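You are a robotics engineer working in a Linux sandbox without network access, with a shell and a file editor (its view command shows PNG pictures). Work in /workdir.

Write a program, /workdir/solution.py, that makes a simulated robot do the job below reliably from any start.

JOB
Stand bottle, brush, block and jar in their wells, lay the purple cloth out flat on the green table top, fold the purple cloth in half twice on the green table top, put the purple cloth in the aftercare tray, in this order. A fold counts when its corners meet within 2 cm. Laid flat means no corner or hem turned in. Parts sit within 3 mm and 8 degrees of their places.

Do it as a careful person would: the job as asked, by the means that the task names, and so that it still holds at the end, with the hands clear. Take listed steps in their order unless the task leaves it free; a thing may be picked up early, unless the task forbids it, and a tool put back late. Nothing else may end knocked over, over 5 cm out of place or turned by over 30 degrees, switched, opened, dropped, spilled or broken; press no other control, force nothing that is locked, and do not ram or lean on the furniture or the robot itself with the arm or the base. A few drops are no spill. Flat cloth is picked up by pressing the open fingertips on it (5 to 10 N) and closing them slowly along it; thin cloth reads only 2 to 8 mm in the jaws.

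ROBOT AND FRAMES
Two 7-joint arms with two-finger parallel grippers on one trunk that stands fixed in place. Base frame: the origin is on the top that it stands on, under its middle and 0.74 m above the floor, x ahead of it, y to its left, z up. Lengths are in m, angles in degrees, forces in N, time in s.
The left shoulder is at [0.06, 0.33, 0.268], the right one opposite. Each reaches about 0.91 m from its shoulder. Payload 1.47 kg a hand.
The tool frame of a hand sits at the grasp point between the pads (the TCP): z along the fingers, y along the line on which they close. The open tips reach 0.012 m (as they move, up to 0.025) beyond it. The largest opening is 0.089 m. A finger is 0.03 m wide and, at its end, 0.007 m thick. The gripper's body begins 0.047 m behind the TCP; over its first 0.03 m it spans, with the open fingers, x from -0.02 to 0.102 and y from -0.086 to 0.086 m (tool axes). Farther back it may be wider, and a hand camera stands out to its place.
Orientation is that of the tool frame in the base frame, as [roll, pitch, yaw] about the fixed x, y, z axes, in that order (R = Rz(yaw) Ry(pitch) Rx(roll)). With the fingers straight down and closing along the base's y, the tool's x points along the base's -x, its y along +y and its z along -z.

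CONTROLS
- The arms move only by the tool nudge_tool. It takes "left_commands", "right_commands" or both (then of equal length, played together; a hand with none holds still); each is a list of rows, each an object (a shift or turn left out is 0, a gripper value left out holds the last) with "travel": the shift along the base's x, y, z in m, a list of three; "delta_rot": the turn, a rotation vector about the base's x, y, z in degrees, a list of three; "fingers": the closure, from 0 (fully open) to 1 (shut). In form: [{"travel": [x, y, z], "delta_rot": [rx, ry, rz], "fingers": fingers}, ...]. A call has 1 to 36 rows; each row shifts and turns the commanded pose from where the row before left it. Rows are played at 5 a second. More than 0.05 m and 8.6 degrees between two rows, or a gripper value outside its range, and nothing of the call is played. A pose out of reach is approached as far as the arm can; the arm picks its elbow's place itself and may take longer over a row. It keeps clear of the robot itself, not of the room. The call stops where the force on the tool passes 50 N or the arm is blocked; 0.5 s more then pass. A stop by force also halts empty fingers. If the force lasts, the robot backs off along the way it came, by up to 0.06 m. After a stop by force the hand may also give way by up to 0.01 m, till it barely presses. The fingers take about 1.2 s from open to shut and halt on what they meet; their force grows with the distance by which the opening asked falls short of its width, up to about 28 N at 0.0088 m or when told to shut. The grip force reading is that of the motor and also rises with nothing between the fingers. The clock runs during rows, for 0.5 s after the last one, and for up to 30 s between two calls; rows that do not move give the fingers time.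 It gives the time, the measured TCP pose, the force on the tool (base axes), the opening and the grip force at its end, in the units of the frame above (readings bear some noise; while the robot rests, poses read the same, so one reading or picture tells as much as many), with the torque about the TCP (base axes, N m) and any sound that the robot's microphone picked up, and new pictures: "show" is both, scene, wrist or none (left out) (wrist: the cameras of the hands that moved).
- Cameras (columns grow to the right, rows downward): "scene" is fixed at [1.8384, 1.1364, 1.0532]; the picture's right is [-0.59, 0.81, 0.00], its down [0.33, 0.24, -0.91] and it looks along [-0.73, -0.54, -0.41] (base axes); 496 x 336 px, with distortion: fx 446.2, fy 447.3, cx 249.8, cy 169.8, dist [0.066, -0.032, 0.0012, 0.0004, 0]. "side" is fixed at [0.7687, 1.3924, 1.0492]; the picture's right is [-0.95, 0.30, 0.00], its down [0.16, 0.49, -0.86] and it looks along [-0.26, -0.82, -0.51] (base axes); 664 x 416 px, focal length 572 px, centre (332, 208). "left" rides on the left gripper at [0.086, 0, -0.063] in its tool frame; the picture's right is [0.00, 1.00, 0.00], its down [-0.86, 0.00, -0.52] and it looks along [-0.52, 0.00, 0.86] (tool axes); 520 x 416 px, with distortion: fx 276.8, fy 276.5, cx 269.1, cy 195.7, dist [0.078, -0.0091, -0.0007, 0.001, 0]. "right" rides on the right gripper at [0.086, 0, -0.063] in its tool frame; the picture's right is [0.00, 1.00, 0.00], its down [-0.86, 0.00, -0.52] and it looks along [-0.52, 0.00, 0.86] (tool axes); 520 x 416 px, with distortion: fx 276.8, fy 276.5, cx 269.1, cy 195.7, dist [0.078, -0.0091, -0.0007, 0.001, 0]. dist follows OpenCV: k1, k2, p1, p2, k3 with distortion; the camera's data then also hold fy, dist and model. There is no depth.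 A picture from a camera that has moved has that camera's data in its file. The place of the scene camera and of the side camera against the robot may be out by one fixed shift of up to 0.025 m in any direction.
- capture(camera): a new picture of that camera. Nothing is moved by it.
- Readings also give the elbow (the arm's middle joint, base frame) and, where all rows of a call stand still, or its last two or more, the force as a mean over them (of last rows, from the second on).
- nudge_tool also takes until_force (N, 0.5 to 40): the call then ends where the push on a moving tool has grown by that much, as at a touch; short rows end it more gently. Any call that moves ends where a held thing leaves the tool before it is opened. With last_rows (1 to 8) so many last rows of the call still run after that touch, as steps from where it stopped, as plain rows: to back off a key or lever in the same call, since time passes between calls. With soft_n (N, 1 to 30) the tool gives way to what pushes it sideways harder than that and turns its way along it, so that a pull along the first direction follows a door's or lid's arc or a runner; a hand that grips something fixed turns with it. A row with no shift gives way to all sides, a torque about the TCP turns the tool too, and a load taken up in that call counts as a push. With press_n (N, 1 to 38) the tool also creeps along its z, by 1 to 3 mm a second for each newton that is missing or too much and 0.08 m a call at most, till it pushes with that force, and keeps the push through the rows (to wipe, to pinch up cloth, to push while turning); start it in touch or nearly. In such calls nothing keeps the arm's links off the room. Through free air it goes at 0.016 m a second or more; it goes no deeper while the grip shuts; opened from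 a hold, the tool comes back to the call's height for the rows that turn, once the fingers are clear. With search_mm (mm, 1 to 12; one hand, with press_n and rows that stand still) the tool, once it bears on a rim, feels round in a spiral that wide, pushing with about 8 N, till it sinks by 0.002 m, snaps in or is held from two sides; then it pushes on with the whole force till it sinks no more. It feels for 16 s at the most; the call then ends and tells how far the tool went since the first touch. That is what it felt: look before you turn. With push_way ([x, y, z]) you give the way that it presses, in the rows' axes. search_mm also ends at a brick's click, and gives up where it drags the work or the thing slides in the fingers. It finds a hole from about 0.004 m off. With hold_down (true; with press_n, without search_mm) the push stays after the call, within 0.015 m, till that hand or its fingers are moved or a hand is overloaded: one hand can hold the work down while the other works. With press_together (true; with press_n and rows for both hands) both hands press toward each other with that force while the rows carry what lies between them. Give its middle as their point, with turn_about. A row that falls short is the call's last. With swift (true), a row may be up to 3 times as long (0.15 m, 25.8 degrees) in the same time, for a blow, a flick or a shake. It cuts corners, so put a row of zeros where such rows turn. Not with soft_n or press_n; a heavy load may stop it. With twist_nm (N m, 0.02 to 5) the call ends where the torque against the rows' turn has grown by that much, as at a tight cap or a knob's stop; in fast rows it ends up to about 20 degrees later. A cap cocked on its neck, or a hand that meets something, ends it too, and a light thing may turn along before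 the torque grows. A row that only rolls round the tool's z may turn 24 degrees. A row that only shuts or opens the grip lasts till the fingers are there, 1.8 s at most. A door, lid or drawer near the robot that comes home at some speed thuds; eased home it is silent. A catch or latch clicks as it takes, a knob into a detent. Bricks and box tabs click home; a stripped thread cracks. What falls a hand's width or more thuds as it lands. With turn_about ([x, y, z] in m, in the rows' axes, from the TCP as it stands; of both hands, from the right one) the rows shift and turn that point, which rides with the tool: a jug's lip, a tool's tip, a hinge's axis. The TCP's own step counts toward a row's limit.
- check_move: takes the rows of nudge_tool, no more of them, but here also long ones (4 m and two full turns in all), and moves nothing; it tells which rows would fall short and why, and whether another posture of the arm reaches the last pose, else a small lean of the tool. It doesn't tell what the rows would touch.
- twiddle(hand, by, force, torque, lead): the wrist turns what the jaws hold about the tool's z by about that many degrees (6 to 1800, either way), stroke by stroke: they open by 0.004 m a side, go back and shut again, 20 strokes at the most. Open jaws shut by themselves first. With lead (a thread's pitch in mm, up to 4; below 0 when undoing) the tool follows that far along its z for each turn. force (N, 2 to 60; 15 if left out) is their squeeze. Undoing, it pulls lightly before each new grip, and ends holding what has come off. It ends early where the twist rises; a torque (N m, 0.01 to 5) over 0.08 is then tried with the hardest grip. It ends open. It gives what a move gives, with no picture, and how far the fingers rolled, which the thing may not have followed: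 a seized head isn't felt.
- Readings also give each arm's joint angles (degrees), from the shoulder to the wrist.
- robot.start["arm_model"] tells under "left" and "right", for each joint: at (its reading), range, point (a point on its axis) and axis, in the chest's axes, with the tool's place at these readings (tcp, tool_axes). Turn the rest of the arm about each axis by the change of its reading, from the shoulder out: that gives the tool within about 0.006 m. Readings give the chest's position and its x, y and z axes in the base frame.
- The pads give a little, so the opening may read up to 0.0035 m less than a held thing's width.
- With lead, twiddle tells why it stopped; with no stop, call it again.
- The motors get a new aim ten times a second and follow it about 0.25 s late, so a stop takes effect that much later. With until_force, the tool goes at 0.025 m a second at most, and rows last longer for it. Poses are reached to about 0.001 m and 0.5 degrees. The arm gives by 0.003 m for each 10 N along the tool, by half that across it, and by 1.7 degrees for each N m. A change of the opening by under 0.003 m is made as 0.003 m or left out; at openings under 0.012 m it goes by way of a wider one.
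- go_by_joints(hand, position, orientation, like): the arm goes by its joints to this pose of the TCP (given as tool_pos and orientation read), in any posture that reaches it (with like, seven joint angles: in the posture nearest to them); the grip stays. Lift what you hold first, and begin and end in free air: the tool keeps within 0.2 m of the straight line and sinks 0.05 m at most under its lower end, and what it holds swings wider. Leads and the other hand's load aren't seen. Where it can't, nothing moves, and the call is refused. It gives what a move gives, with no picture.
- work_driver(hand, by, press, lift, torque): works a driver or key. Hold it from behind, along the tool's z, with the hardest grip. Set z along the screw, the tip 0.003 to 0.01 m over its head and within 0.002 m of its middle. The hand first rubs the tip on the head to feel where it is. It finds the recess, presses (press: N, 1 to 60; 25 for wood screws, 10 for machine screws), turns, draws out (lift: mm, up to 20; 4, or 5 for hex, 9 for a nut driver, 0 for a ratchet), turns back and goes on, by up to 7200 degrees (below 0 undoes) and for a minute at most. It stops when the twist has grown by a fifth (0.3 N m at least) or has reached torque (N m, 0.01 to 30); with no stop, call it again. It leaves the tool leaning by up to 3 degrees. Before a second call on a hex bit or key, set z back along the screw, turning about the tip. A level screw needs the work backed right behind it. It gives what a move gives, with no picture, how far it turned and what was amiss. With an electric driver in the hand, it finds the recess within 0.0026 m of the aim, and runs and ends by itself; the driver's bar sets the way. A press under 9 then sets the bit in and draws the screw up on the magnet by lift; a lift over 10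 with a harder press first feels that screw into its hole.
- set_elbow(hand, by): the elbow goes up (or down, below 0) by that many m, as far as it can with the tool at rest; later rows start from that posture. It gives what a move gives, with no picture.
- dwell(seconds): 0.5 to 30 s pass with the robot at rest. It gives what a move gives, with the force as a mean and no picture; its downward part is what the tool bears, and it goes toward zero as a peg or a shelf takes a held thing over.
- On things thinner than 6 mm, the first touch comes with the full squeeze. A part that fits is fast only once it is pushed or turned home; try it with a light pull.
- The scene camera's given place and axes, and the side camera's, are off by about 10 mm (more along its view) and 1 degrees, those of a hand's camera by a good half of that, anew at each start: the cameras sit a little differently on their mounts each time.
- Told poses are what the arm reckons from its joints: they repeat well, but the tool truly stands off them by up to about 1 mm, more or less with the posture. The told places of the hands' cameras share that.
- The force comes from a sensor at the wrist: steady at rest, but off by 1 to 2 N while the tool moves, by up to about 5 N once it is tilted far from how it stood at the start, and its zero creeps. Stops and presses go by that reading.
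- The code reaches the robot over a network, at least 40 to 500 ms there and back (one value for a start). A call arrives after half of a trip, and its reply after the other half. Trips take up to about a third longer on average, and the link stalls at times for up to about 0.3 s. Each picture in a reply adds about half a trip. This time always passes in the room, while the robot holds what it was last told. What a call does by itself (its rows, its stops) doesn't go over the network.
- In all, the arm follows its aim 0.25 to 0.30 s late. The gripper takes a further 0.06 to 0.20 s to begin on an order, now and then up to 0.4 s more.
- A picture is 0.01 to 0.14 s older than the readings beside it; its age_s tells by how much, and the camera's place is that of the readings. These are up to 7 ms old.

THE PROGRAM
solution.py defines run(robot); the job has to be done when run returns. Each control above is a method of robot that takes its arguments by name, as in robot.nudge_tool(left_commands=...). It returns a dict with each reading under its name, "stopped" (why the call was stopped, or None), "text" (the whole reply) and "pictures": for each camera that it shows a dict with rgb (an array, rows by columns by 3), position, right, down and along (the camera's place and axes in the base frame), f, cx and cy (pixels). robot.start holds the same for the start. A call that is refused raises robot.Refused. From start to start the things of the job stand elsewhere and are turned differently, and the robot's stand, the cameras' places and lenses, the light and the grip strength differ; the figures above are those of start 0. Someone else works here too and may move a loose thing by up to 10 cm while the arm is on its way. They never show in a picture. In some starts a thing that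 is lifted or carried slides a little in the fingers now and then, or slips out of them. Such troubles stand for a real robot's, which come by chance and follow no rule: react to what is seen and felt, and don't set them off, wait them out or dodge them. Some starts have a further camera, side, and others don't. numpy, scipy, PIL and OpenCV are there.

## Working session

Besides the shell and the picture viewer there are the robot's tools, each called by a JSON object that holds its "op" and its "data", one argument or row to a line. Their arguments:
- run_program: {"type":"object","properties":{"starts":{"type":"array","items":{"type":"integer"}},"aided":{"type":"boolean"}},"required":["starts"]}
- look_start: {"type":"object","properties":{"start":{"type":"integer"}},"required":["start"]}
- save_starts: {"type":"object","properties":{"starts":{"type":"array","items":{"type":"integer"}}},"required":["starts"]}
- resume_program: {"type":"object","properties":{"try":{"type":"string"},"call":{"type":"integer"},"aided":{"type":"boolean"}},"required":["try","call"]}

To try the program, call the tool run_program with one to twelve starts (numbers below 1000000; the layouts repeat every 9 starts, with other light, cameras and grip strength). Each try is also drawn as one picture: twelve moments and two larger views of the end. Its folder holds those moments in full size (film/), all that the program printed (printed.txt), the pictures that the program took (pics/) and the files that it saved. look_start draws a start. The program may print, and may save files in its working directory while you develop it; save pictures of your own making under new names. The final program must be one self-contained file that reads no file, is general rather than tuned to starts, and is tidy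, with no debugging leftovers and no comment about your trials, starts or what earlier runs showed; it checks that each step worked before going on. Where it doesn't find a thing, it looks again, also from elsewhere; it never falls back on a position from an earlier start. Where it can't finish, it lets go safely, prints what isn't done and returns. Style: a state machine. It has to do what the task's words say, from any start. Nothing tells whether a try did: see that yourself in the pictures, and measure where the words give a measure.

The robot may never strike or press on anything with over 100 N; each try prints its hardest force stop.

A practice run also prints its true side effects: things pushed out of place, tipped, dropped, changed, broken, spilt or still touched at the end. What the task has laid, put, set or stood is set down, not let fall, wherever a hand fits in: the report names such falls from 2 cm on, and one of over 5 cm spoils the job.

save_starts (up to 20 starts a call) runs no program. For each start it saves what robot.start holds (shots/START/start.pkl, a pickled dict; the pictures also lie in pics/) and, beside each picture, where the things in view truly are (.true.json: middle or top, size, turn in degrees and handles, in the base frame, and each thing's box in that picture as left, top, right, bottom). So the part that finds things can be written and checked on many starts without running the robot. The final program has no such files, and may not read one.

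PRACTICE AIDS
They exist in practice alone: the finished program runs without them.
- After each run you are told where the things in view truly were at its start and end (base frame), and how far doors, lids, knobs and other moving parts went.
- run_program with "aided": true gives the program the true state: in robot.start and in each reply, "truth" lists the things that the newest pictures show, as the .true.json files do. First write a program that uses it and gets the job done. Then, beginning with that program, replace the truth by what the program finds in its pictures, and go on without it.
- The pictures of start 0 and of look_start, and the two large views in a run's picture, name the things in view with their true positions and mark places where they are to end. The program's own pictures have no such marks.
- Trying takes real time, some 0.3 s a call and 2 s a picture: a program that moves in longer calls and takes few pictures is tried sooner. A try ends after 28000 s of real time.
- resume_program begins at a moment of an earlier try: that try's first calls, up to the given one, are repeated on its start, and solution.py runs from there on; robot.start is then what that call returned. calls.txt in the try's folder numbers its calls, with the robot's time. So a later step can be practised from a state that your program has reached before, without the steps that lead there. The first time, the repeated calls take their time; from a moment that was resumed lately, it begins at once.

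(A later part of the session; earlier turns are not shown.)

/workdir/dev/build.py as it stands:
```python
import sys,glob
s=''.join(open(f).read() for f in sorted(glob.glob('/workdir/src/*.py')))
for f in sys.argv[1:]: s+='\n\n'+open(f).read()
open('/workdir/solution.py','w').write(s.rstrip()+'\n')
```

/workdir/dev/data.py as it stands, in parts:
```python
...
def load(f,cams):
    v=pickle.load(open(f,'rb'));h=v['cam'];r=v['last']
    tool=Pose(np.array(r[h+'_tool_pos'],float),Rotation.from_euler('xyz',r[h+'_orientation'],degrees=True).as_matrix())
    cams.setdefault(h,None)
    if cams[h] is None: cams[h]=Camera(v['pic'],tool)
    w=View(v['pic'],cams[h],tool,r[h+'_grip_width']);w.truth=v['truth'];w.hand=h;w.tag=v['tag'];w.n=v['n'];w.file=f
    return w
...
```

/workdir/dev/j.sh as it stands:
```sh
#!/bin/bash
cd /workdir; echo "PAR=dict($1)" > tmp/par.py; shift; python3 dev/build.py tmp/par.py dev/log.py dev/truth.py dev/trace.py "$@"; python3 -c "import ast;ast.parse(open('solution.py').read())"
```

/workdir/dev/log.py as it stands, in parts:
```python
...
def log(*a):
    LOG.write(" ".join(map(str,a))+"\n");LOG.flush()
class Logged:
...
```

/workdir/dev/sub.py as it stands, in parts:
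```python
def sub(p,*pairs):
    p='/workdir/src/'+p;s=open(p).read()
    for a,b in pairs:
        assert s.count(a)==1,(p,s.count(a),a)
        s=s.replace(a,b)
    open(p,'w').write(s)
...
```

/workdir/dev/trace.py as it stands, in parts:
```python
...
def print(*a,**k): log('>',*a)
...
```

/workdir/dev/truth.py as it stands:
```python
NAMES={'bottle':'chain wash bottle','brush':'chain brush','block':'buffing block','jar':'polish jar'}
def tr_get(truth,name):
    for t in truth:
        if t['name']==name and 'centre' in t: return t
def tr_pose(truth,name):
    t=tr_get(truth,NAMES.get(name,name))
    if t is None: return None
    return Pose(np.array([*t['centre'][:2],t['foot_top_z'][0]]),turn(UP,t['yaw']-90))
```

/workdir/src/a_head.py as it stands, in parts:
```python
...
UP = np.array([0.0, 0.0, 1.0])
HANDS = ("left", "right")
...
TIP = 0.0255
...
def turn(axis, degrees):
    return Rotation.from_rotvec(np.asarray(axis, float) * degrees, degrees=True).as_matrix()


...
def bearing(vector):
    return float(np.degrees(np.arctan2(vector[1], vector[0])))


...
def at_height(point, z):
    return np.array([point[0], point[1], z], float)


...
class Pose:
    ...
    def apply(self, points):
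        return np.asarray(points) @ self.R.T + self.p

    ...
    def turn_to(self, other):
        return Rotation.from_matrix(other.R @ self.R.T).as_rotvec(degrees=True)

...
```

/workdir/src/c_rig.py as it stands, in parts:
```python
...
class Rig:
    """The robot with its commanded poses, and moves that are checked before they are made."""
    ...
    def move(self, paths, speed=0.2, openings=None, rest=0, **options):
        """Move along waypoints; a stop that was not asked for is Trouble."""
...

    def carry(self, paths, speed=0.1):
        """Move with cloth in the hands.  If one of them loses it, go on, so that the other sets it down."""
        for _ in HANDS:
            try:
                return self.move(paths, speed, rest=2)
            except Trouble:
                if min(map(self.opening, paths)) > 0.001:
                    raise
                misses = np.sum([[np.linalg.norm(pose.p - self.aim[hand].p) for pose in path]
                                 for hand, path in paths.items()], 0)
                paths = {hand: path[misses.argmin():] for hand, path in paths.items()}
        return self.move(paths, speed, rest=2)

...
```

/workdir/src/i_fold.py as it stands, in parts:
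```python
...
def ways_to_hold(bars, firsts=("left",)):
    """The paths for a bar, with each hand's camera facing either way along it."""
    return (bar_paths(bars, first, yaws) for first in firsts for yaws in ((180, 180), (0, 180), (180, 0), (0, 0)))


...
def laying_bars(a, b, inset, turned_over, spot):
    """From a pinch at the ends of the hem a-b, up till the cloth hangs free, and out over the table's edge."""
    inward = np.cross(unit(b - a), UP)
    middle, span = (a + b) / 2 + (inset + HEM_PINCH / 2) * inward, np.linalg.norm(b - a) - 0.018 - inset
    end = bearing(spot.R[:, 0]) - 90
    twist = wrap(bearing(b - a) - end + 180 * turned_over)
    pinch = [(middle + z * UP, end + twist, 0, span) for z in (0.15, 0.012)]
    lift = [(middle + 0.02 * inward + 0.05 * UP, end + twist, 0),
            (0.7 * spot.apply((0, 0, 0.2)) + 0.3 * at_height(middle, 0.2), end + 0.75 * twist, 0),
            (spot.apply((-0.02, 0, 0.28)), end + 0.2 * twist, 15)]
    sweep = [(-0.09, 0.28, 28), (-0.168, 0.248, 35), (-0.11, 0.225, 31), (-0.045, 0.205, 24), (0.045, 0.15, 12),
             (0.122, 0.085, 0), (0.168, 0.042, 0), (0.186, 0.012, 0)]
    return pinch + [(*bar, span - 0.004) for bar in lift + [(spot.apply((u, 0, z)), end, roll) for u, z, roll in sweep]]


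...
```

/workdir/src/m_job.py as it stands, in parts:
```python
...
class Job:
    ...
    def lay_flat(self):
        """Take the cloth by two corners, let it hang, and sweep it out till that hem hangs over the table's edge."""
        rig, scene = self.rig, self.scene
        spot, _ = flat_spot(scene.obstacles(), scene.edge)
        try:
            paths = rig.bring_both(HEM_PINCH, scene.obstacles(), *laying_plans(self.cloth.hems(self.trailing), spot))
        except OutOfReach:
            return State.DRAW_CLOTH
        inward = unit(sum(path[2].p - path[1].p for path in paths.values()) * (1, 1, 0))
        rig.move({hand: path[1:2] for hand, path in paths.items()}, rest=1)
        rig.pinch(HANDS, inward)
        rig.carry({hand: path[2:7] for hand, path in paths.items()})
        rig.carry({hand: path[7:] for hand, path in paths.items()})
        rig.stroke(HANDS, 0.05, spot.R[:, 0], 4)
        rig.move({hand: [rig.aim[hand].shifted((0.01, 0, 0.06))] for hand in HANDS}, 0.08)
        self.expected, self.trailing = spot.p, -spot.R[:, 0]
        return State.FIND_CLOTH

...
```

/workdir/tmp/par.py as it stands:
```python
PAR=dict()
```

{"op": "resume_program", "data": {
  "try": "085_start87",
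  "call": 137,
  "aided": true
}}

```text
start 87: the program ran to its end; ended at 309 s after 16 calls; force stops 0; side effects: ck cloth is still touched; picture: runs/086_start87/film.png
truly, at the start (base frame, m): aftercare tray middle [0.378, -0.397, 0.014], turned 88.0 degrees; chain wash bottle middle [0.306, -0.148, 0.04], turned 52.0 degrees; chain brush middle [0.245, -0.127, 0.038], turned 65.0 degrees; buffing block middle [0.349, -0.235, 0.03], turned 117.0 degrees; polish jar middle [0.416, -0.135, 0.021], turned 98.0 degrees; purple cloth middle [0.341, 0.235, 0.011], its own corners [[0.455, 0.157, 0.001], [0.467, 0.328, 0.003], [0.196, 0.299, 0.001], [0.208, 0.145, 0.006]], 61% lying open; green table top top [0.185, -0.073, 0.0], turned -90.0 degrees; aftercare tray top [0.41, -0.398, 0.004], turned -92.0 degrees; wooden tray middle [0.277, 0.115, 0.009], turned 70.0 degrees
truly, at the end (base frame, m): aftercare tray middle [0.381, -0.394, 0.014], turned 87.0 degrees; chain wash bottle middle [0.286, -0.457, 0.044], turned 52.0 degrees; chain brush middle [0.288, -0.415, 0.042], turned 45.0 degrees; buffing block middle [0.291, -0.377, 0.034], turned 87.0 degrees; polish jar middle [0.293, -0.327, 0.025], turned 98.0 degrees; purple cloth middle [0.288, -0.125, 0.219], its own corners [[0.28, -0.266, 0.09], [0.291, -0.265, 0.304], [0.295, 0.007, 0.303], [0.314, -0.001, 0.091]], 14% lying open; green table top top [0.185, -0.073, 0.0], turned -90.0 degrees; aftercare tray top [0.413, -0.395, 0.004], turned -93.0 degrees; wooden tray middle [0.282, 0.155, 0.009], turned 79.0 degrees
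```

```bash
cd /workdir && grep "^> " runs/086_start87/log.txt | cut -c1-170; ls runs/086_start87/*.pkl; python3 - <<'E'
import pickle,glob,cv2,numpy as np
ims=[]
for f in sorted(glob.glob('runs/086_start87/v*.pkl'))[:4]+sorted(glob.glob('runs/086_start87/v*.pkl'))[-1:]:
    d=pickle.load(open(f,'rb'));p=d['pic'];im=np.asarray(p['rgb'])[...,::-1]
    q=np.array([0.27,-0.13,0.17])-p['position'];u=int(p['cx']+p['f']*(q@p['right'])/(q@p['along']));v=int(p['cy']+p['f']*(q@p['down'])/(q@p['along']))
    r=50 if d['cam']=='scene' else 70
    ims.append(cv2.resize(im[max(v-r,0):v+r,u-r:u+r],(300,300),interpolation=cv2.INTER_CUBIC))
cv2.imwrite('tmp/m.png',np.hstack(ims))
E
```

```text
>  hang [[210, -265, 21], [210, -265, 234], [215, 7, 233], [235, -4, 22]] [213, 345, 262, 272, 337, 212]
>  high [[292, -264, 91], [290, -265, 304], [295, 8, 303], [316, -3, 92]] [213, 345, 262, 273, 338, 212]
>  shaken z 0.03 [[285, -265, 91], [290, -265, 305], [295, 8, 304], [310, -3, 92]] [214, 346, 263, 273, 338, 213]
>  shaken x 0.03 [[290, -265, 90], [291, -265, 304], [295, 7, 303], [307, -1, 90]] [214, 346, 265, 272, 340, 213]
>  shaken z 0.06 [[286, -265, 91], [291, -265, 305], [295, 7, 304], [314, -4, 92]] [214, 346, 262, 272, 338, 213]
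>  shaken x 0.06 [[295, -266, 90], [291, -265, 304], [295, 7, 303], [305, 1, 90]] [214, 346, 267, 272, 342, 213]
runs/086_start87/v001_side.pkl
runs/086_start87/v002_scene.pkl
runs/086_start87/v004_side.pkl
runs/086_start87/v005_scene.pkl
runs/086_start87/v007_side.pkl
runs/086_start87/v009_side.pkl
runs/086_start87/v011_side.pkl
runs/086_start87/v013_side.pkl
runs/086_start87/v014_scene.pkl
```

View /workdir/tmp/m.png

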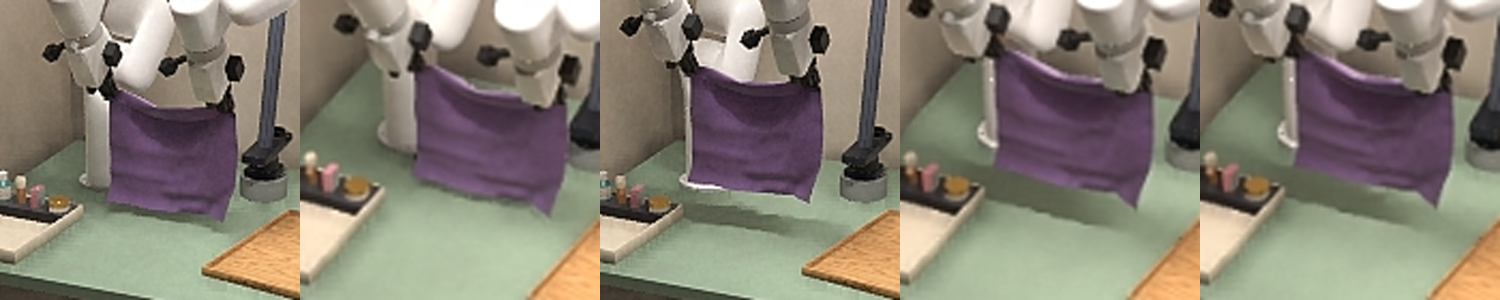

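```bash
cd /workdir && cat > dev/sw.py <<'E'
def corners(robot,tag):
    robot.capture(camera='scene')
    c=tr_get(robot.truth,'purple cloth');C=np.array(c['own_corners']);D=np.linalg.norm(C[:,None]-C,axis=-1)
    log('> ',tag,(C*1000).round().astype(int).tolist(),(D[np.triu_indices(4,1)]*1000).round().astype(int).tolist())
END=[(0.122,0.085,0),(0.155,0.05,0)]
OLD=[(-0.168,0.248,35),(-0.11,0.225,31),(-0.045,0.205,24),(0.045,0.15,12)]+END
SH=[(-0.168,0.236,35),(-0.02,0.212,22),(0.06,0.16,10)]+END
SH2=[(-0.168,0.234,35),(0.0,0.216,20),(0.075,0.16,8)]+END
def run(robot):
    try:
        robot=Logged(robot);rig=Rig(robot)
        L,R=(rig.aim[h].apply(TIP*UP) for h in HANDS);mid=(L+R)/2;end=bearing(R-L);span=np.linalg.norm(R-L)
        Rz=turn(UP,end+90);spot=Pose(at_height(mid,0)+0.168*Rz[:,0],Rz)
        def paths(prof):
            return min(ways_to_hold([(spot.apply((u,0,z)),end,r,span) for u,z,r in [OLD[0]]+prof]),key=lambda p:sum(np.linalg.norm(rig.aim0[h].turn_to(p[h][0])) for h in HANDS))
        rig.aim0=dict(rig.aim)
        for name,prof,speed in PAR['V']:
            prof=globals()[prof] if isinstance(prof,str) else prof
            p=paths(prof)
            rig.move({h:p[h][1:2] for h in HANDS},0.1,rest=4)
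            corners(robot,'   hang')
            rig.move({h:p[h][2:] for h in HANDS},speed,rest=2,**({'swift':True} if speed>0.25 else {}))
            corners(robot,name)
            p=paths([(0.08,0.15,10),(0,0.28,15),(-0.09,0.28,28),OLD[0]])
            rig.move({h:p[h][1:] for h in HANDS},0.12,rest=2)
    except Exception: log(traceback.format_exc())
E
dev/j.sh "V=[('old','OLD',0.1),('old fast','OLD',0.24),('old','OLD',0.1),('sh','SH',0.1),('old','OLD',0.1),('sh fast','SH',0.24),('old','OLD',0.1),('sh2','SH2',0.1),('old','OLD',0.1),('swift','OLD',0.45)]" dev/sw.py
```

```text
(no output)
```

{"op": "resume_program", "data": {
  "try": "085_start87",
  "call": 137,
  "aided": true
}}

```text
start 87: the program ran to its end; ended at 423 s after 52 calls; force stops 0; side effects: ck cloth is still touched; picture: runs/087_start87/film.png
truly, at the start (base frame, m): aftercare tray middle [0.378, -0.397, 0.014], turned 88.0 degrees; chain wash bottle middle [0.306, -0.148, 0.04], turned 52.0 degrees; chain brush middle [0.245, -0.127, 0.038], turned 65.0 degrees; buffing block middle [0.349, -0.235, 0.03], turned 117.0 degrees; polish jar middle [0.416, -0.135, 0.021], turned 98.0 degrees; purple cloth middle [0.341, 0.235, 0.011], its own corners [[0.455, 0.157, 0.001], [0.467, 0.328, 0.003], [0.196, 0.299, 0.001], [0.208, 0.145, 0.006]], 61% lying open; green table top top [0.185, -0.073, 0.0], turned -90.0 degrees; aftercare tray top [0.41, -0.398, 0.004], turned -92.0 degrees; wooden tray middle [0.277, 0.115, 0.009], turned 70.0 degrees
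truly, at the end (base frame, m): aftercare tray middle [0.381, -0.394, 0.014], turned 87.0 degrees; chain wash bottle middle [0.286, -0.457, 0.044], turned 52.0 degrees; chain brush middle [0.288, -0.415, 0.042], turned 45.0 degrees; buffing block middle [0.291, -0.377, 0.034], turned 87.0 degrees; polish jar middle [0.293, -0.327, 0.025], turned 98.0 degrees; purple cloth middle [0.212, -0.122, 0.154], its own corners [[0.21, -0.262, 0.023], [0.214, -0.264, 0.238], [0.218, 0.01, 0.238], [0.231, 0.007, 0.024]], 13% lying open; green table top top [0.185, -0.073, 0.0], turned -90.0 degrees; aftercare tray top [0.413, -0.395, 0.004], turned -93.0 degrees; wooden tray middle [0.282, 0.155, 0.009], turned 79.0 degrees
```

```bash
cd /workdir && grep -vE "^  #" runs/087_start87/log.txt | cut -c1-150
```

```text
>     hang [[204, -263, 20], [210, -265, 233], [215, 7, 234], [228, -2, 22]] [213, 345, 262, 272, 338, 213]
>  old [[314, -267, 1], [538, -276, 37], [546, -4, 36], [377, -59, 1]] [227, 352, 217, 272, 273, 181]
>     hang [[201, -264, 19], [211, -265, 234], [215, 7, 234], [237, -4, 23]] [215, 346, 263, 272, 337, 212]
>  old fast [[315, -267, 1], [538, -276, 37], [546, -3, 36], [324, 6, 1]] [226, 353, 273, 273, 356, 225]
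>     hang [[203, -264, 19], [211, -265, 234], [215, 7, 234], [230, 3, 21]] [215, 346, 268, 272, 343, 214]
>  old [[315, -267, 1], [539, -276, 38], [547, -3, 36], [324, 6, 1]] [227, 353, 273, 273, 357, 226]
>     hang [[203, -263, 7], [211, -265, 223], [215, 8, 223], [231, 4, 10]] [216, 347, 268, 273, 344, 214]
>  sh [[317, -267, 1], [540, -276, 38], [547, -3, 37], [325, 7, 1]] [226, 352, 274, 273, 357, 225]
>     hang [[203, -263, 20], [212, -265, 235], [216, 8, 236], [232, 4, 23]] [215, 347, 269, 273, 343, 214]
>  old [[316, -267, 1], [540, -276, 39], [547, -3, 38], [325, 7, 1]] [227, 353, 274, 273, 357, 225]
>     hang [[203, -263, 8], [211, -266, 224], [216, 8, 224], [230, 4, 11]] [216, 347, 268, 274, 344, 213]
>  sh fast [[320, -267, 1], [541, -276, 40], [547, -2, 38], [327, 6, 1]] [225, 351, 273, 274, 356, 223]
>     hang [[204, -263, 21], [213, -265, 237], [217, 9, 236], [233, 4, 23]] [216, 347, 269, 274, 344, 214]
>  old [[318, -266, 1], [540, -276, 40], [548, -2, 39], [326, 7, 1]] [226, 352, 273, 274, 357, 225]
>     hang [[205, -264, 8], [213, -265, 224], [217, 8, 222], [232, 4, 9]] [216, 346, 269, 273, 345, 214]
>  sh2 [[336, -266, 1], [541, -275, 41], [548, -1, 39], [343, 7, 1]] [209, 341, 273, 274, 347, 209]
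>     hang [[204, -262, 22], [213, -264, 237], [217, 10, 237], [232, 6, 24]] [215, 347, 269, 274, 344, 214]
>  old [[319, -266, 1], [542, -276, 42], [549, -1, 40], [328, 7, 1]] [227, 353, 273, 275, 357, 225]
>     hang [[204, -262, 22], [214, -265, 238], [217, 10, 237], [233, 6, 24]] [216, 347, 270, 275, 346, 214]
>  swift [[322, -268, 1], [542, -275, 42], [548, -1, 39], [328, 6, 1]] [224, 352, 274, 274, 356, 223]
```

```bash
cd /workdir && dev/j.sh "V=[('old','OLD',0.1),('old','OLD',0.1),('old .14','OLD',0.14),('sh','SH',0.1),('old .18','OLD',0.18),('sh .16','SH',0.16),('sh fast','SH',0.24)]" dev/sw.py
```

```text
(no output)
```

{"op": "resume_program", "data": {
  "try": "085_start87",
  "call": 137,
  "aided": true
}}

```text
start 87: the program ran to its end; ended at 382 s after 37 calls; force stops 0; side effects: ck cloth is still touched; picture: runs/088_start87/film.png
truly, at the start (base frame, m): aftercare tray middle [0.378, -0.397, 0.014], turned 88.0 degrees; chain wash bottle middle [0.306, -0.148, 0.04], turned 52.0 degrees; chain brush middle [0.245, -0.127, 0.038], turned 65.0 degrees; buffing block middle [0.349, -0.235, 0.03], turned 117.0 degrees; polish jar middle [0.416, -0.135, 0.021], turned 98.0 degrees; purple cloth middle [0.341, 0.235, 0.011], its own corners [[0.455, 0.157, 0.001], [0.467, 0.328, 0.003], [0.196, 0.299, 0.001], [0.208, 0.145, 0.006]], 61% lying open; green table top top [0.185, -0.073, 0.0], turned -90.0 degrees; aftercare tray top [0.41, -0.398, 0.004], turned -92.0 degrees; wooden tray middle [0.277, 0.115, 0.009], turned 70.0 degrees
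truly, at the end (base frame, m): aftercare tray middle [0.381, -0.394, 0.014], turned 87.0 degrees; chain wash bottle middle [0.286, -0.457, 0.044], turned 52.0 degrees; chain brush middle [0.288, -0.415, 0.042], turned 45.0 degrees; buffing block middle [0.291, -0.377, 0.034], turned 87.0 degrees; polish jar middle [0.293, -0.327, 0.025], turned 98.0 degrees; purple cloth middle [0.211, -0.123, 0.153], its own corners [[0.209, -0.263, 0.022], [0.214, -0.264, 0.237], [0.217, 0.01, 0.237], [0.24, -0.003, 0.027]], 13% lying open; green table top top [0.185, -0.073, 0.0], turned -90.0 degrees; aftercare tray top [0.413, -0.395, 0.004], turned -93.0 degrees; wooden tray middle [0.282, 0.155, 0.009], turned 79.0 degrees
```

```bash
cd /workdir && grep -vE "^  #" runs/088_start87/log.txt | cut -c1-150
```

```text
>     hang [[204, -263, 20], [210, -265, 233], [215, 7, 234], [228, -2, 22]] [213, 345, 262, 272, 338, 213]
>  old [[314, -267, 1], [538, -276, 37], [546, -4, 36], [377, -59, 1]] [227, 352, 217, 272, 273, 181]
>     hang [[201, -264, 19], [211, -265, 234], [215, 7, 234], [237, -4, 23]] [215, 346, 263, 272, 337, 212]
>  old [[314, -267, 1], [538, -276, 37], [546, -4, 37], [375, -57, 1]] [227, 353, 219, 272, 275, 183]
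>     hang [[202, -264, 19], [211, -265, 235], [215, 7, 235], [238, -4, 25]] [216, 347, 263, 272, 336, 212]
>  old .14 [[315, -267, 1], [538, -277, 38], [546, -3, 37], [376, -56, 1]] [226, 353, 220, 274, 277, 182]
>     hang [[202, -263, 7], [211, -266, 223], [215, 8, 223], [237, -4, 13]] [216, 347, 261, 274, 337, 211]
>  sh [[317, -268, 1], [539, -276, 39], [547, -3, 38], [379, -56, 1]] [225, 353, 221, 273, 275, 180]
>     hang [[203, -264, 20], [212, -265, 236], [216, 8, 235], [241, -5, 26]] [216, 347, 262, 273, 335, 211]
>  old .18 [[316, -267, 1], [540, -276, 39], [546, -2, 39], [378, -55, 1]] [227, 353, 221, 274, 277, 180]
>     hang [[203, -263, 9], [211, -265, 224], [217, 9, 224], [239, -5, 15]] [215, 347, 261, 274, 335, 211]
>  sh .16 [[318, -267, 1], [540, -275, 40], [547, -2, 39], [382, -53, 1]] [226, 352, 223, 273, 275, 177]
>     hang [[205, -263, 9], [213, -264, 225], [216, 9, 225], [240, -4, 16]] [216, 348, 261, 273, 335, 211]
>  sh fast [[323, -267, 1], [541, -275, 40], [547, -1, 39], [384, -55, 1]] [222, 350, 221, 274, 273, 176]
```

```bash
cd /workdir && cat >> dev/sw.py <<'E'
def rows(self,paths,speed,_rows=Rig.rows):
    if speed<1: return _rows(self,paths,speed)
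    return {h:[{'travel':(b.p-a.p).tolist(),'delta_rot':a.turn_to(b).tolist()} for a,b in zip([self.aim[h]]+p,p)] for h,p in paths.items()}
Rig.rows=rows
def FL(step,z0=0.248):
    P=np.array([(-0.168,z0,35),(-0.11,0.225+0.7*(z0-0.248),31),(-0.045,0.205+0.3*(z0-0.248),24),(0.045,0.15,12),(0.122,0.085,0),(0.155,0.05,0)])
    s=np.r_[0,np.cumsum(np.linalg.norm(np.diff(P[:,:2],axis=0),axis=1))]
    at=np.r_[np.arange(0,s[3]+0.03,step)];at=np.r_[at,np.linspace(at[-1],s[-1],5)[1:]]
    return [tuple(np.interp(a,s,P[:,k]) for k in range(3)) for a in at]
F6,F8,F10,F13=FL(0.06),FL(0.08),FL(0.1),FL(0.125)
E
dev/j.sh "V=[('old','OLD',0.1),('old','OLD',0.1),('old','OLD',0.1),('old fast','OLD',0.24),('F6','F6',9),('F8','F8',9),('F10','F10',9),('F13','F13',9)]" dev/sw.py
```

```text
(no output)
```

{"op": "resume_program", "data": {
  "try": "085_start87",
  "call": 137,
  "aided": true
}}

```text
start 87: the program ran to its end; ended at 387 s after 42 calls; force stops 0; side effects: ck cloth is still touched; picture: runs/089_start87/film.png
truly, at the start (base frame, m): aftercare tray middle [0.378, -0.397, 0.014], turned 88.0 degrees; chain wash bottle middle [0.306, -0.148, 0.04], turned 52.0 degrees; chain brush middle [0.245, -0.127, 0.038], turned 65.0 degrees; buffing block middle [0.349, -0.235, 0.03], turned 117.0 degrees; polish jar middle [0.416, -0.135, 0.021], turned 98.0 degrees; purple cloth middle [0.341, 0.235, 0.011], its own corners [[0.455, 0.157, 0.001], [0.467, 0.328, 0.003], [0.196, 0.299, 0.001], [0.208, 0.145, 0.006]], 61% lying open; green table top top [0.185, -0.073, 0.0], turned -90.0 degrees; aftercare tray top [0.41, -0.398, 0.004], turned -92.0 degrees; wooden tray middle [0.277, 0.115, 0.009], turned 70.0 degrees
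truly, at the end (base frame, m): aftercare tray middle [0.381, -0.394, 0.014], turned 87.0 degrees; chain wash bottle middle [0.286, -0.457, 0.044], turned 52.0 degrees; chain brush middle [0.288, -0.415, 0.042], turned 45.0 degrees; buffing block middle [0.291, -0.377, 0.034], turned 87.0 degrees; polish jar middle [0.293, -0.327, 0.025], turned 98.0 degrees; purple cloth middle [0.212, -0.124, 0.153], its own corners [[0.213, -0.265, 0.022], [0.213, -0.265, 0.237], [0.218, 0.009, 0.237], [0.235, 0.004, 0.023]], 13% lying open; green table top top [0.185, -0.073, 0.0], turned -90.0 degrees; aftercare tray top [0.413, -0.395, 0.004], turned -93.0 degrees; wooden tray middle [0.282, 0.155, 0.009], turned 79.0 degrees
```

```bash
cd /workdir && grep -vE "^  #" runs/089_start87/log.txt | cut -c1-150; grep -B2 swift runs/089_start87/log.txt | grep -v "^>" | grep -v "^--" | cut -c1-50
```

```text
>     hang [[204, -263, 20], [210, -265, 233], [215, 7, 234], [227, -2, 22]] [213, 345, 262, 272, 338, 213]
>  old [[314, -267, 1], [538, -276, 37], [546, -4, 36], [376, -58, 1]] [227, 352, 218, 272, 274, 182]
>     hang [[201, -264, 19], [210, -265, 234], [215, 7, 234], [236, -3, 23]] [215, 346, 263, 272, 337, 212]
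>  old [[315, -267, 1], [538, -276, 38], [546, -4, 37], [377, -57, 1]] [226, 352, 219, 272, 274, 181]
>     hang [[202, -263, 19], [211, -266, 234], [215, 8, 234], [237, -4, 25]] [215, 346, 261, 274, 336, 210]
>  old [[315, -268, 1], [538, -277, 38], [546, -4, 37], [377, -57, 1]] [226, 353, 220, 273, 275, 181]
>     hang [[202, -264, 20], [211, -266, 235], [215, 7, 235], [239, -5, 26]] [215, 346, 262, 273, 336, 211]
>  old fast [[316, -267, 1], [539, -277, 38], [546, -3, 37], [377, -56, 1]] [226, 352, 220, 274, 277, 181]
>     hang [[202, -263, 20], [212, -265, 235], [216, 8, 235], [240, -4, 26]] [215, 346, 262, 273, 336, 211]
>  F6 [[317, -267, 1], [539, -276, 39], [546, -3, 37], [326, 6, 2]] [225, 351, 273, 273, 355, 223]
>     hang [[203, -263, 20], [212, -265, 236], [216, 9, 236], [233, 3, 23]] [216, 348, 268, 274, 343, 214]
>  F8 [[317, -267, 1], [539, -276, 39], [547, -2, 38], [326, 7, 3]] [225, 353, 274, 274, 356, 224]
>     hang [[204, -264, 21], [212, -265, 236], [216, 8, 236], [233, 3, 23]] [215, 347, 269, 273, 343, 214]
>  F10 [[318, -266, 1], [540, -276, 39], [548, -2, 38], [328, 8, 3]] [225, 352, 274, 274, 356, 223]
>     hang [[205, -263, 21], [213, -265, 236], [217, 9, 237], [231, 6, 23]] [215, 348, 270, 274, 345, 214]
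>  F13 [[318, -267, 1], [541, -276, 41], [548, -2, 39], [328, 8, 3]] [227, 353, 275, 274, 357, 223]
  #22 capture scene 
  #23 350s nudge {'swift': True} l p[0.5427, -0.01
  #27 capture scene 
  #28 360s nudge {'swift': True} l p[0.5434, -0.01
  #32 capture scene 
  #33 371s nudge {'swift': True} l p[0.5443, -0.01
  #37 capture scene 
  #38 381s nudge {'swift': True} l p[0.5445, -0.01
```

```bash
cd /workdir && cat > tmp/e.py <<'E'
exec(open('/workdir/dev/sub.py').read())
sub('i_fold.py',
('''    sweep = [(-0.09, 0.28, 28), (-0.168, 0.248, 35), (-0.11, 0.225, 31), (-0.045, 0.205, 24), (0.045, 0.15, 12),
             (0.122, 0.085, 0), (0.168, 0.042, 0), (0.186, 0.012, 0)]
''','''    sweep = [(-0.09, 0.28, 28), (-0.168, 0.248, 35), (-0.088, 0.219, 28), (-0.009, 0.183, 21), (0.062, 0.136, 14),
             (0.103, 0.101, 8), (0.132, 0.076, 3), (0.153, 0.056, 0), (0.167, 0.04, 0), (0.176, 0.025, 0),
             (0.182, 0.012, 0)]
'''))
sub('c_rig.py',
('def carry(self, paths, speed=0.1):','def carry(self, paths, speed=0.1, **options):'),
('                return self.move(paths, speed, rest=2)\n','                return self.move(paths, speed, rest=2, **options)\n'),
('''for hand, path in paths.items()}
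        return self.move(paths, speed, rest=2)
''','''for hand, path in paths.items()}
        return self.move(paths, speed, rest=2, **options)
'''))
sub('m_job.py',
('rig.carry({hand: path[7:] for hand, path in paths.items()})','rig.carry({hand: path[7:] for hand, path in paths.items()}, 0.5, swift=True)'),
('''"""Take the cloth by two corners, let it hang, and sweep it out till that hem hangs over the table's edge."""''',
 '''"""Take the cloth by two corners, let it hang, and sweep it out till that hem hangs over the table's edge.

        The sweep is brisk, so that the lower corners trail and cannot tuck themselves under.
        """'''))
E
python3 tmp/e.py; cat > dev/tm.py <<'E'
# tm.py RUN_startS.. : when the aftercare tray truly moved
exec(open('/workdir/dev/data.py').read())
for run in sys.argv[1:]:
  for d in sorted(glob.glob('runs/%s*'%run)):
    last=None;out=[]
    for f in sorted(glob.glob(d+'/v*right.pkl')):
        v=pickle.load(open(f,'rb'));p=tr_pose(v['truth'] or [],'aftercare tray')
        if p and last and np.linalg.norm(p.p-last.p)>0.0022: out.append('#%d %s %s'%(v['n'],v['tag'],((p.p-last.p)[:2]*1e3).round()))
        last=p or last
    if out: print(d[5:],' | '.join(out))
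E
python3 dev/tm.py 085 081; python3 dev/sum.py 085 | cut -c1-260
```

```text
085_start83 #29 CHECK_PART [ 1. -2.]
085_start85 #78 CHECK_PART [-2. -1.]
085_start87 #63 CHECK_PART [3. 3.]
085_start89 #243 CHECK_TRAY [ -4. -12.]
085_start92 #58 FIND_PARTS [ 4. -3.] | #98 CHECK_PART [-2.  1.]
081_start69 #94 CHECK_PART [-2. -2.]
081_start70 #45 CHECK_PART [ 1. -2.] | #84 CHECK_PART [-1. -2.]
081_start74 #32 CHECK_PART [ 2. -1.] | #49 CHECK_PART [ 4. -3.]
081_start78 #82 CHECK_PART [-1. -2.]
081_start80 #85 CHECK_PART [-2. -2.]
085_start81 L0 Srgsrgsrgsrgsf.MD.L.P.1.h.(5)2.h.(10)Tc(9)!
085_start82 L1 Srgsrgsrgsrgsf.MD.L.P.1.h.(7)2.h.(10)Tc(12)!
085_start83 L2 Srgsrgsrgsrgsf.MD.L.P.1.h.(5)2.h.(13)Tc(10)!
085_start84 L3 SrgsrgsrgsrgXfrgsf.MD.L.P.1.h.(5)2.h.(11)Tc(11)!
      1 x GRIP_PART: the fingers did not close on the jar
085_start85 L4 Srgsrgsrgsrgsf.MD.L.P.1.h.(6)2.h.(13)Tc(10)!
085_start86 L5 Sfrgsrgsrgsrgsf.MD.L.P.1.h.(6)2.hX.(11)Tc(10)!
      1 x SHIFT_CLOTH: stopped in row 5 (right hand): the held thing left the tool; the commanded pose is no
085_start87 L6 SrgsrgsrgsrgXfrgsf.M.MD.L.P.L.P.L.P.L.P.L.P.L.P.L.P.L.P.L(396)!
      1 x GRIP_PART: the fingers did not close on the jar
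085_start88 L7 Srgsrgsrgsrrgsf.MD.L.P.1.h.(6)2.h.(11)Tc(9)!
085_start89 L8 Srgsrgsrgsrgsf.M.MD.L.P.1.h.(5)2X.(5)2.h.(16)Tc(15)!
      1 x FOLD_TWICE: the fingers have not caught the cloth's end
085_start90 L0 Srgsrgsrgsrgsf.MD.L.P.1.h.(5)2.h.(11)Tc(10)!
085_start91 L1 Srgsrgsrgsrgsf.MD.L.P.1.h.(9)2.h.(13)Tc(9)!
085_start92 L2 SrgsrgsXBdfrgsrgsrgsf.MD.L.P.1.h.(5)2.h.(11)Tc(11)!
      1 x SEAT_PART: the brush does not go into its well
```

```bash
cd /workdir && for s in 84 87; do grep -B9 -A22 "did not close" runs/085_start$s/log.txt | grep -E "STATE GRIP|found jar|^  #.*nudge" | cut -c1-120 | head -8; done; echo; sed -n '/^STATE FOLD_TWICE/,$p' runs/085_start89/log.txt | grep -vE "go_by|capture|edge|pair|check" | cut -c1-215 | sed 's/ q\[[^]]*\]//g' | head -16; echo ...; sed -n '/^STATE STOW_CLOTH/,$p' runs/085_start89/log.txt | grep -vE "go_by|capture|edge|pair|sits" | sed 's/ q\[[^]]*\]//g' | cut -c1-160
```

```text
  #67 157s nudge  r p[0.4802, -0.1569, 0.1155] F[-0.7, 0.1, 0.3] w0.0801 q[-113, -60, 102, 97, -120, -76, 98]  
> found jar 1.915309172646113 (array([ 0.4805, -0.1563,  0.021 ]), array([0., 0., 1.]))
STATE GRIP_PART 157.1 n 68
  #69 160s nudge  r p[0.4809, -0.1559, 0.1157] F[-0.4, 0.1, 0.0] w0.0568 q[-113, -60, 102, 97, -120, -76, 98]  
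  #70 164s nudge {'until_force': 6} r p[0.481, -0.1559, 0.051] F[-0.7, 0.0, 0.4] w0.0568 q[-115, -64, 108, 100, -115, -7
  #71 167s nudge  r p[0.4809, -0.1559, 0.051] F[-0.4, 0.1, 0.3] w0.0283 q[-115, -64, 108, 100, -115, -70, 95]  
  #73 170s nudge  r p[0.4807, -0.1558, 0.1702] F[-0.4, 0.4, 0.2] w0.0283 q[-113, -57, 98, 92, -123, -82, 100]  
  #74 173s nudge  r p[0.3592, -0.3731, 0.2364] F[-0.7, 0.3, 0.3] w0.0888 q[-111, -45, 69, 124, -138, -80, 100]  
  #70 146s nudge  r p[0.4151, -0.1346, 0.1163] F[0.4, 0.4, -0.3] w0.0800 q[-98, -56, 97, 111, -120, -73, 100]  
> found jar 1.9535919750821478 (array([ 0.4158, -0.1345,  0.021 ]), array([0., 0., 1.]))
STATE GRIP_PART 145.9 n 71
  #72 148s nudge  r p[0.4162, -0.1343, 0.1164] F[0.3, 0.2, -0.1] w0.0569 q[-98, -56, 97, 111, -120, -73, 100]  
  #73 152s nudge {'until_force': 6} r p[0.4153, -0.1337, 0.0516] F[0.2, -0.1, -0.1] w0.0569 q[-101, -59, 104, 114, -115,
  #74 154s nudge  r p[0.4153, -0.1336, 0.0515] F[0.1, -0.1, -0.2] w0.0288 q[-101, -59, 104, 114, -115, -66, 97]  
  #76 157s nudge  r p[0.4152, -0.1339, 0.1706] F[0.3, 0.3, -0.2] w0.0288 q[-97, -54, 91, 107, -124, -79, 103]  
  #77 160s nudge  r p[0.3212, -0.3832, 0.2201] F[0.3, 0.2, -0.4] w0.0888 q[-100, -53, 51, 143, -131, -73, 126]  

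STATE FOLD_TWICE 421.3 n 189
  #191 427s nudge  r p[0.536, -0.1426, 0.196] F[-0.6, -0.2, 0.9] w0.0411  
  #192 431s nudge  l p[0.5359, -0.0285, 0.1971] F[-0.5, 0.4, 0.4] w0.0037  
  #193 434s nudge  l p[0.5437, -0.0286, 0.0557] F[-0.5, -0.5, 1.1] w0.0884 r p[0.5432, -0.1423, 0.0546] F[-0.5, -0.6, 1.4] w0.0884  
  #194 437s nudge  l p[0.5202, -0.0284, 0.0054] F[-0.2, -0.4, 1.1] w0.0884 r p[0.5209, -0.143, 0.0038] F[-0.4, -0.5, 0.7] w0.0884  
  #195 440s nudge  l p[0.5087, -0.0288, 0.0443] F[-0.6, -0.5, 1.0] w0.0884 r p[0.5087, -0.1424, 0.0433] F[-0.4, -0.5, 0.7] w0.0884  
  #196 443s nudge  l p[0.5427, -0.0258, 0.0319] F[0.0, -0.5, 0.9] w0.0030 r p[0.5431, -0.1447, 0.0313] F[-0.3, -0.4, 2.3] w0.0007  
> scooped [0.0007, 0.003]
  #197 445s nudge  l p[0.5854, -0.0248, 0.0319] F[-0.5, -0.5, 0.4] w0.0888 r p[0.5865, -0.1449, 0.031] F[-0.9, -0.6, 0.4] w0.0888  
> FOLD_TWICE: the fingers have not caught the cloth's end
STATE LET_GO 445.1 n 197
  #201 448s nudge  l p[0.5851, -0.0237, 0.1719] F[-0.7, -0.2, 0.7] w0.0888  
  #203 451s nudge  r p[0.5867, -0.1451, 0.1696] F[-0.5, -0.2, 0.6] w0.0888  
STATE FIND_CLOTH 451.4 n 203
  #204 456s nudge  l p[0.3987, 0.261, 0.2213] F[0.0, 1.2, -0.7] w0.0888  
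  #205 460s nudge  r p[0.3679, -0.0846, 0.2999] F[-0.2, -0.1, 0.4] w0.0888  
...
STATE STOW_CLOTH 522.2 n 228
  #229 527s nudge  r p[0.5368, -0.0765, 0.1958] F[-0.7, -0.3, 0.6] w0.0888  
  #230 530s nudge  r p[0.5441, -0.0763, 0.0543] F[-0.6, -0.3, 0.7] w0.0888  
  #231 533s nudge  r p[0.5216, -0.077, 0.0034] F[-0.7, -0.3, 0.5] w0.0888  
  #232 536s nudge  r p[0.5092, -0.0771, 0.0432] F[-0.4, -0.5, 0.7] w0.0888  
  #233 539s nudge  r p[0.5491, -0.0765, 0.0303] F[-0.8, -0.4, 0.7] w0.0100  
> scooped [0.01]
  #234 547s nudge  r p[0.3437, -0.3313, 0.0722] F[0.0, 0.7, 0.8] w0.0033  
  #235 551s nudge  r p[0.3356, -0.4484, 0.0438] F[-0.7, 0.7, 3.4] w0.0037  
  #236 552s nudge  r p[0.3346, -0.4566, 0.0433] F[-0.4, -0.3, 0.3] w0.0200  
  #237 556s nudge  r p[0.3344, -0.4564, 0.1428] F[-0.3, 0.0, 0.3] w0.0200  
STATE CHECK_TRAY 555.6 n 237
  check every row is in reach
  #239 558s nudge  r p[0.3344, -0.4563, 0.1702] F[-0.2, -0.2, 0.5] w0.0200  
  #242 567s nudge  r p[0.2934, -0.3976, 0.2375] F[-0.3, -0.1, 0.5] w0.0884  
  #244 570s nudge  r p[0.3684, -0.4023, 0.32] F[-0.5, 0.1, 0.3] w0.0884  
> cloth [[0.2609, -0.4618], [0.3972, -0.4827], [0.4187, -0.3463], [0.2879, -0.326]] [0.1378 0.1381 0.1323 0.1384] 0.253
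> TRUE cloth [[287, -325, 7], [288, -328, 8], [283, -339, 10], [291, -328, 5]] dist [3, 15, 5, 12, 4, 14] {'lies_open': 0.27}
STATE FINISH 569.5 n 245
> The job is done.
```

```bash
cd /workdir && grep -B24 -A3 "does not go" runs/085_start92/log.txt | sed 's/ q\[[^]]*\]//g' | cut -c1-170
```

```text
> found brush 1.8610282768280113 (array([ 0.2598, -0.1745,  0.038 ]), array([0., 0., 1.]))
  cpu 3.4
STATE GRIP_PART 66.5 n 36
  #37 68s nudge  r p[0.2605, -0.1668, 0.1302] F[0.1, -0.3, -0.1] w0.0372  
  #38 72s nudge {'until_force': 6} r p[0.2597, -0.1667, 0.0655] F[0.7, -0.2, -0.1] w0.0372  
  #39 74s nudge  r p[0.2597, -0.1667, 0.0655] F[0.6, 0.1, -0.2] w0.0213  
  #40 capture right GRIP_PART
> foot 0.97 36 [0.0005 0.0023 0.    ]
> in hand [0.91, 0.9]
STATE CARRY_PART 74.3 n 40
  #41 76s nudge  r p[0.261, -0.1684, 0.1047] F[0.6, -0.2, -0.3] w0.0213  
  #42 79s nudge  r p[0.2637, -0.395, 0.1012] F[0.1, 0.1, 0.2] w0.0213  
STATE SEAT_PART 79.2 n 42
  #43 capture right SEAT_PART
> in hand [0.85, 0.84]
> slide [ 0.0003 -0.     -0.0012] [ 0.0035 -1.548   0.0061]
> foot 0.81 36 [-0.0001 -0.0006  0.    ]
> well 0.95 169 [0. 0. 0.]
> TRUE brush err of held-seat (mm) [0.1 2.1 1.3]
> step [-0.0002 -0.0021 -0.0323] [ 0.     -0.     -0.1918]
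  #44 81s nudge  r p[0.2634, -0.3974, 0.0964] F[0.3, -0.2, -0.2] w0.0213  
  #45 82s nudge {'until_force': 5} r p[0.2641, -0.3978, 0.0914] F[0.5, -0.1, 0.9] w0.0213 STOP stopped in row 4 (right hand): the force on the tool changed by as much as 
  #46 99s nudge {'press_n': 6, 'search_mm': 4, 'push_way': [0, 0, -1]} r p[0.2676, -0.3963, 0.089] F[1.0, 0.9, 6.5] w0.0213  
  #47 101s nudge  r p[0.2623, -0.3976, 0.0982] F[0.3, 0.2, -0.2] w0.0213  
> SEAT_PART: the brush does not go into its well
STATE PUT_BACK_PART 101.1 n 47
  #48 105s nudge  r p[0.2608, -0.1683, 0.1051] F[0.2, 0.1, -0.1] w0.0213  
STATE SET_DOWN_PART 104.6 n 48
```

```bash
cd /workdir && for s in 84 87; do grep "found jar" runs/085_start$s/log.txt | cut -c1-90; done; cat tmp/rl.txt | grep -E "STAGE|FAIL| m-?[0-9] "; wc -l tmp/rl.txt; dev/j.sh ""
```

```text
> found jar 1.6054124327256285 (array([ 0.4803, -0.1571,  0.021 ]), array([0., 0., 1.]))
> found jar 1.915309172646113 (array([ 0.4805, -0.1563,  0.021 ]), array([0., 0., 1.]))
> found jar 1.693152925631912 (array([ 0.4993, -0.0769,  0.021 ]), array([0., 0., 1.]))
> found jar 1.9086893051406637 (array([ 0.4998, -0.0758,  0.021 ]), array([0., 0., 1.]))
> found jar 1.7944536993804872 (array([ 0.4157, -0.1353,  0.021 ]), array([0., 0., 1.]))
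> found jar 1.9535919750821478 (array([ 0.4158, -0.1345,  0.021 ]), array([0., 0., 1.]))
> found jar 1.6897804462169752 (array([ 0.365 , -0.0694,  0.021 ]), array([0., 0., 1.]))
> found jar 1.87498748752217 (array([ 0.365 , -0.0684,  0.021 ]), array([0., 0., 1.]))
11 bot m24 g32 t42 10s | bru m18 g56 t15 2s | blo m9 g40 t15 1s | jar m21 g74 t15 5s
83 bot m19 g16 t15 2s | bru m26 g69 t15 3s | blo m2 g6 t15 1s | jar m32 g75 t0 1s
92 bot m5 g13 t15 5s | bru m15 g46 t15 7s | blo m26 g54 t15 0s | jar m27 g59 t0 1s
112 bot m24 g3 t15 4s | bru m20 g32 t15 2s | blo m9 g77 t0 1s | jar m27 g46 t15 3s
139 bot m21 g27 t15 3s | bru m8 g81 t0 13s | blo m17 g47 t0 1s | jar m27 g51 t0 2s
152 tmp/rl.txt
```

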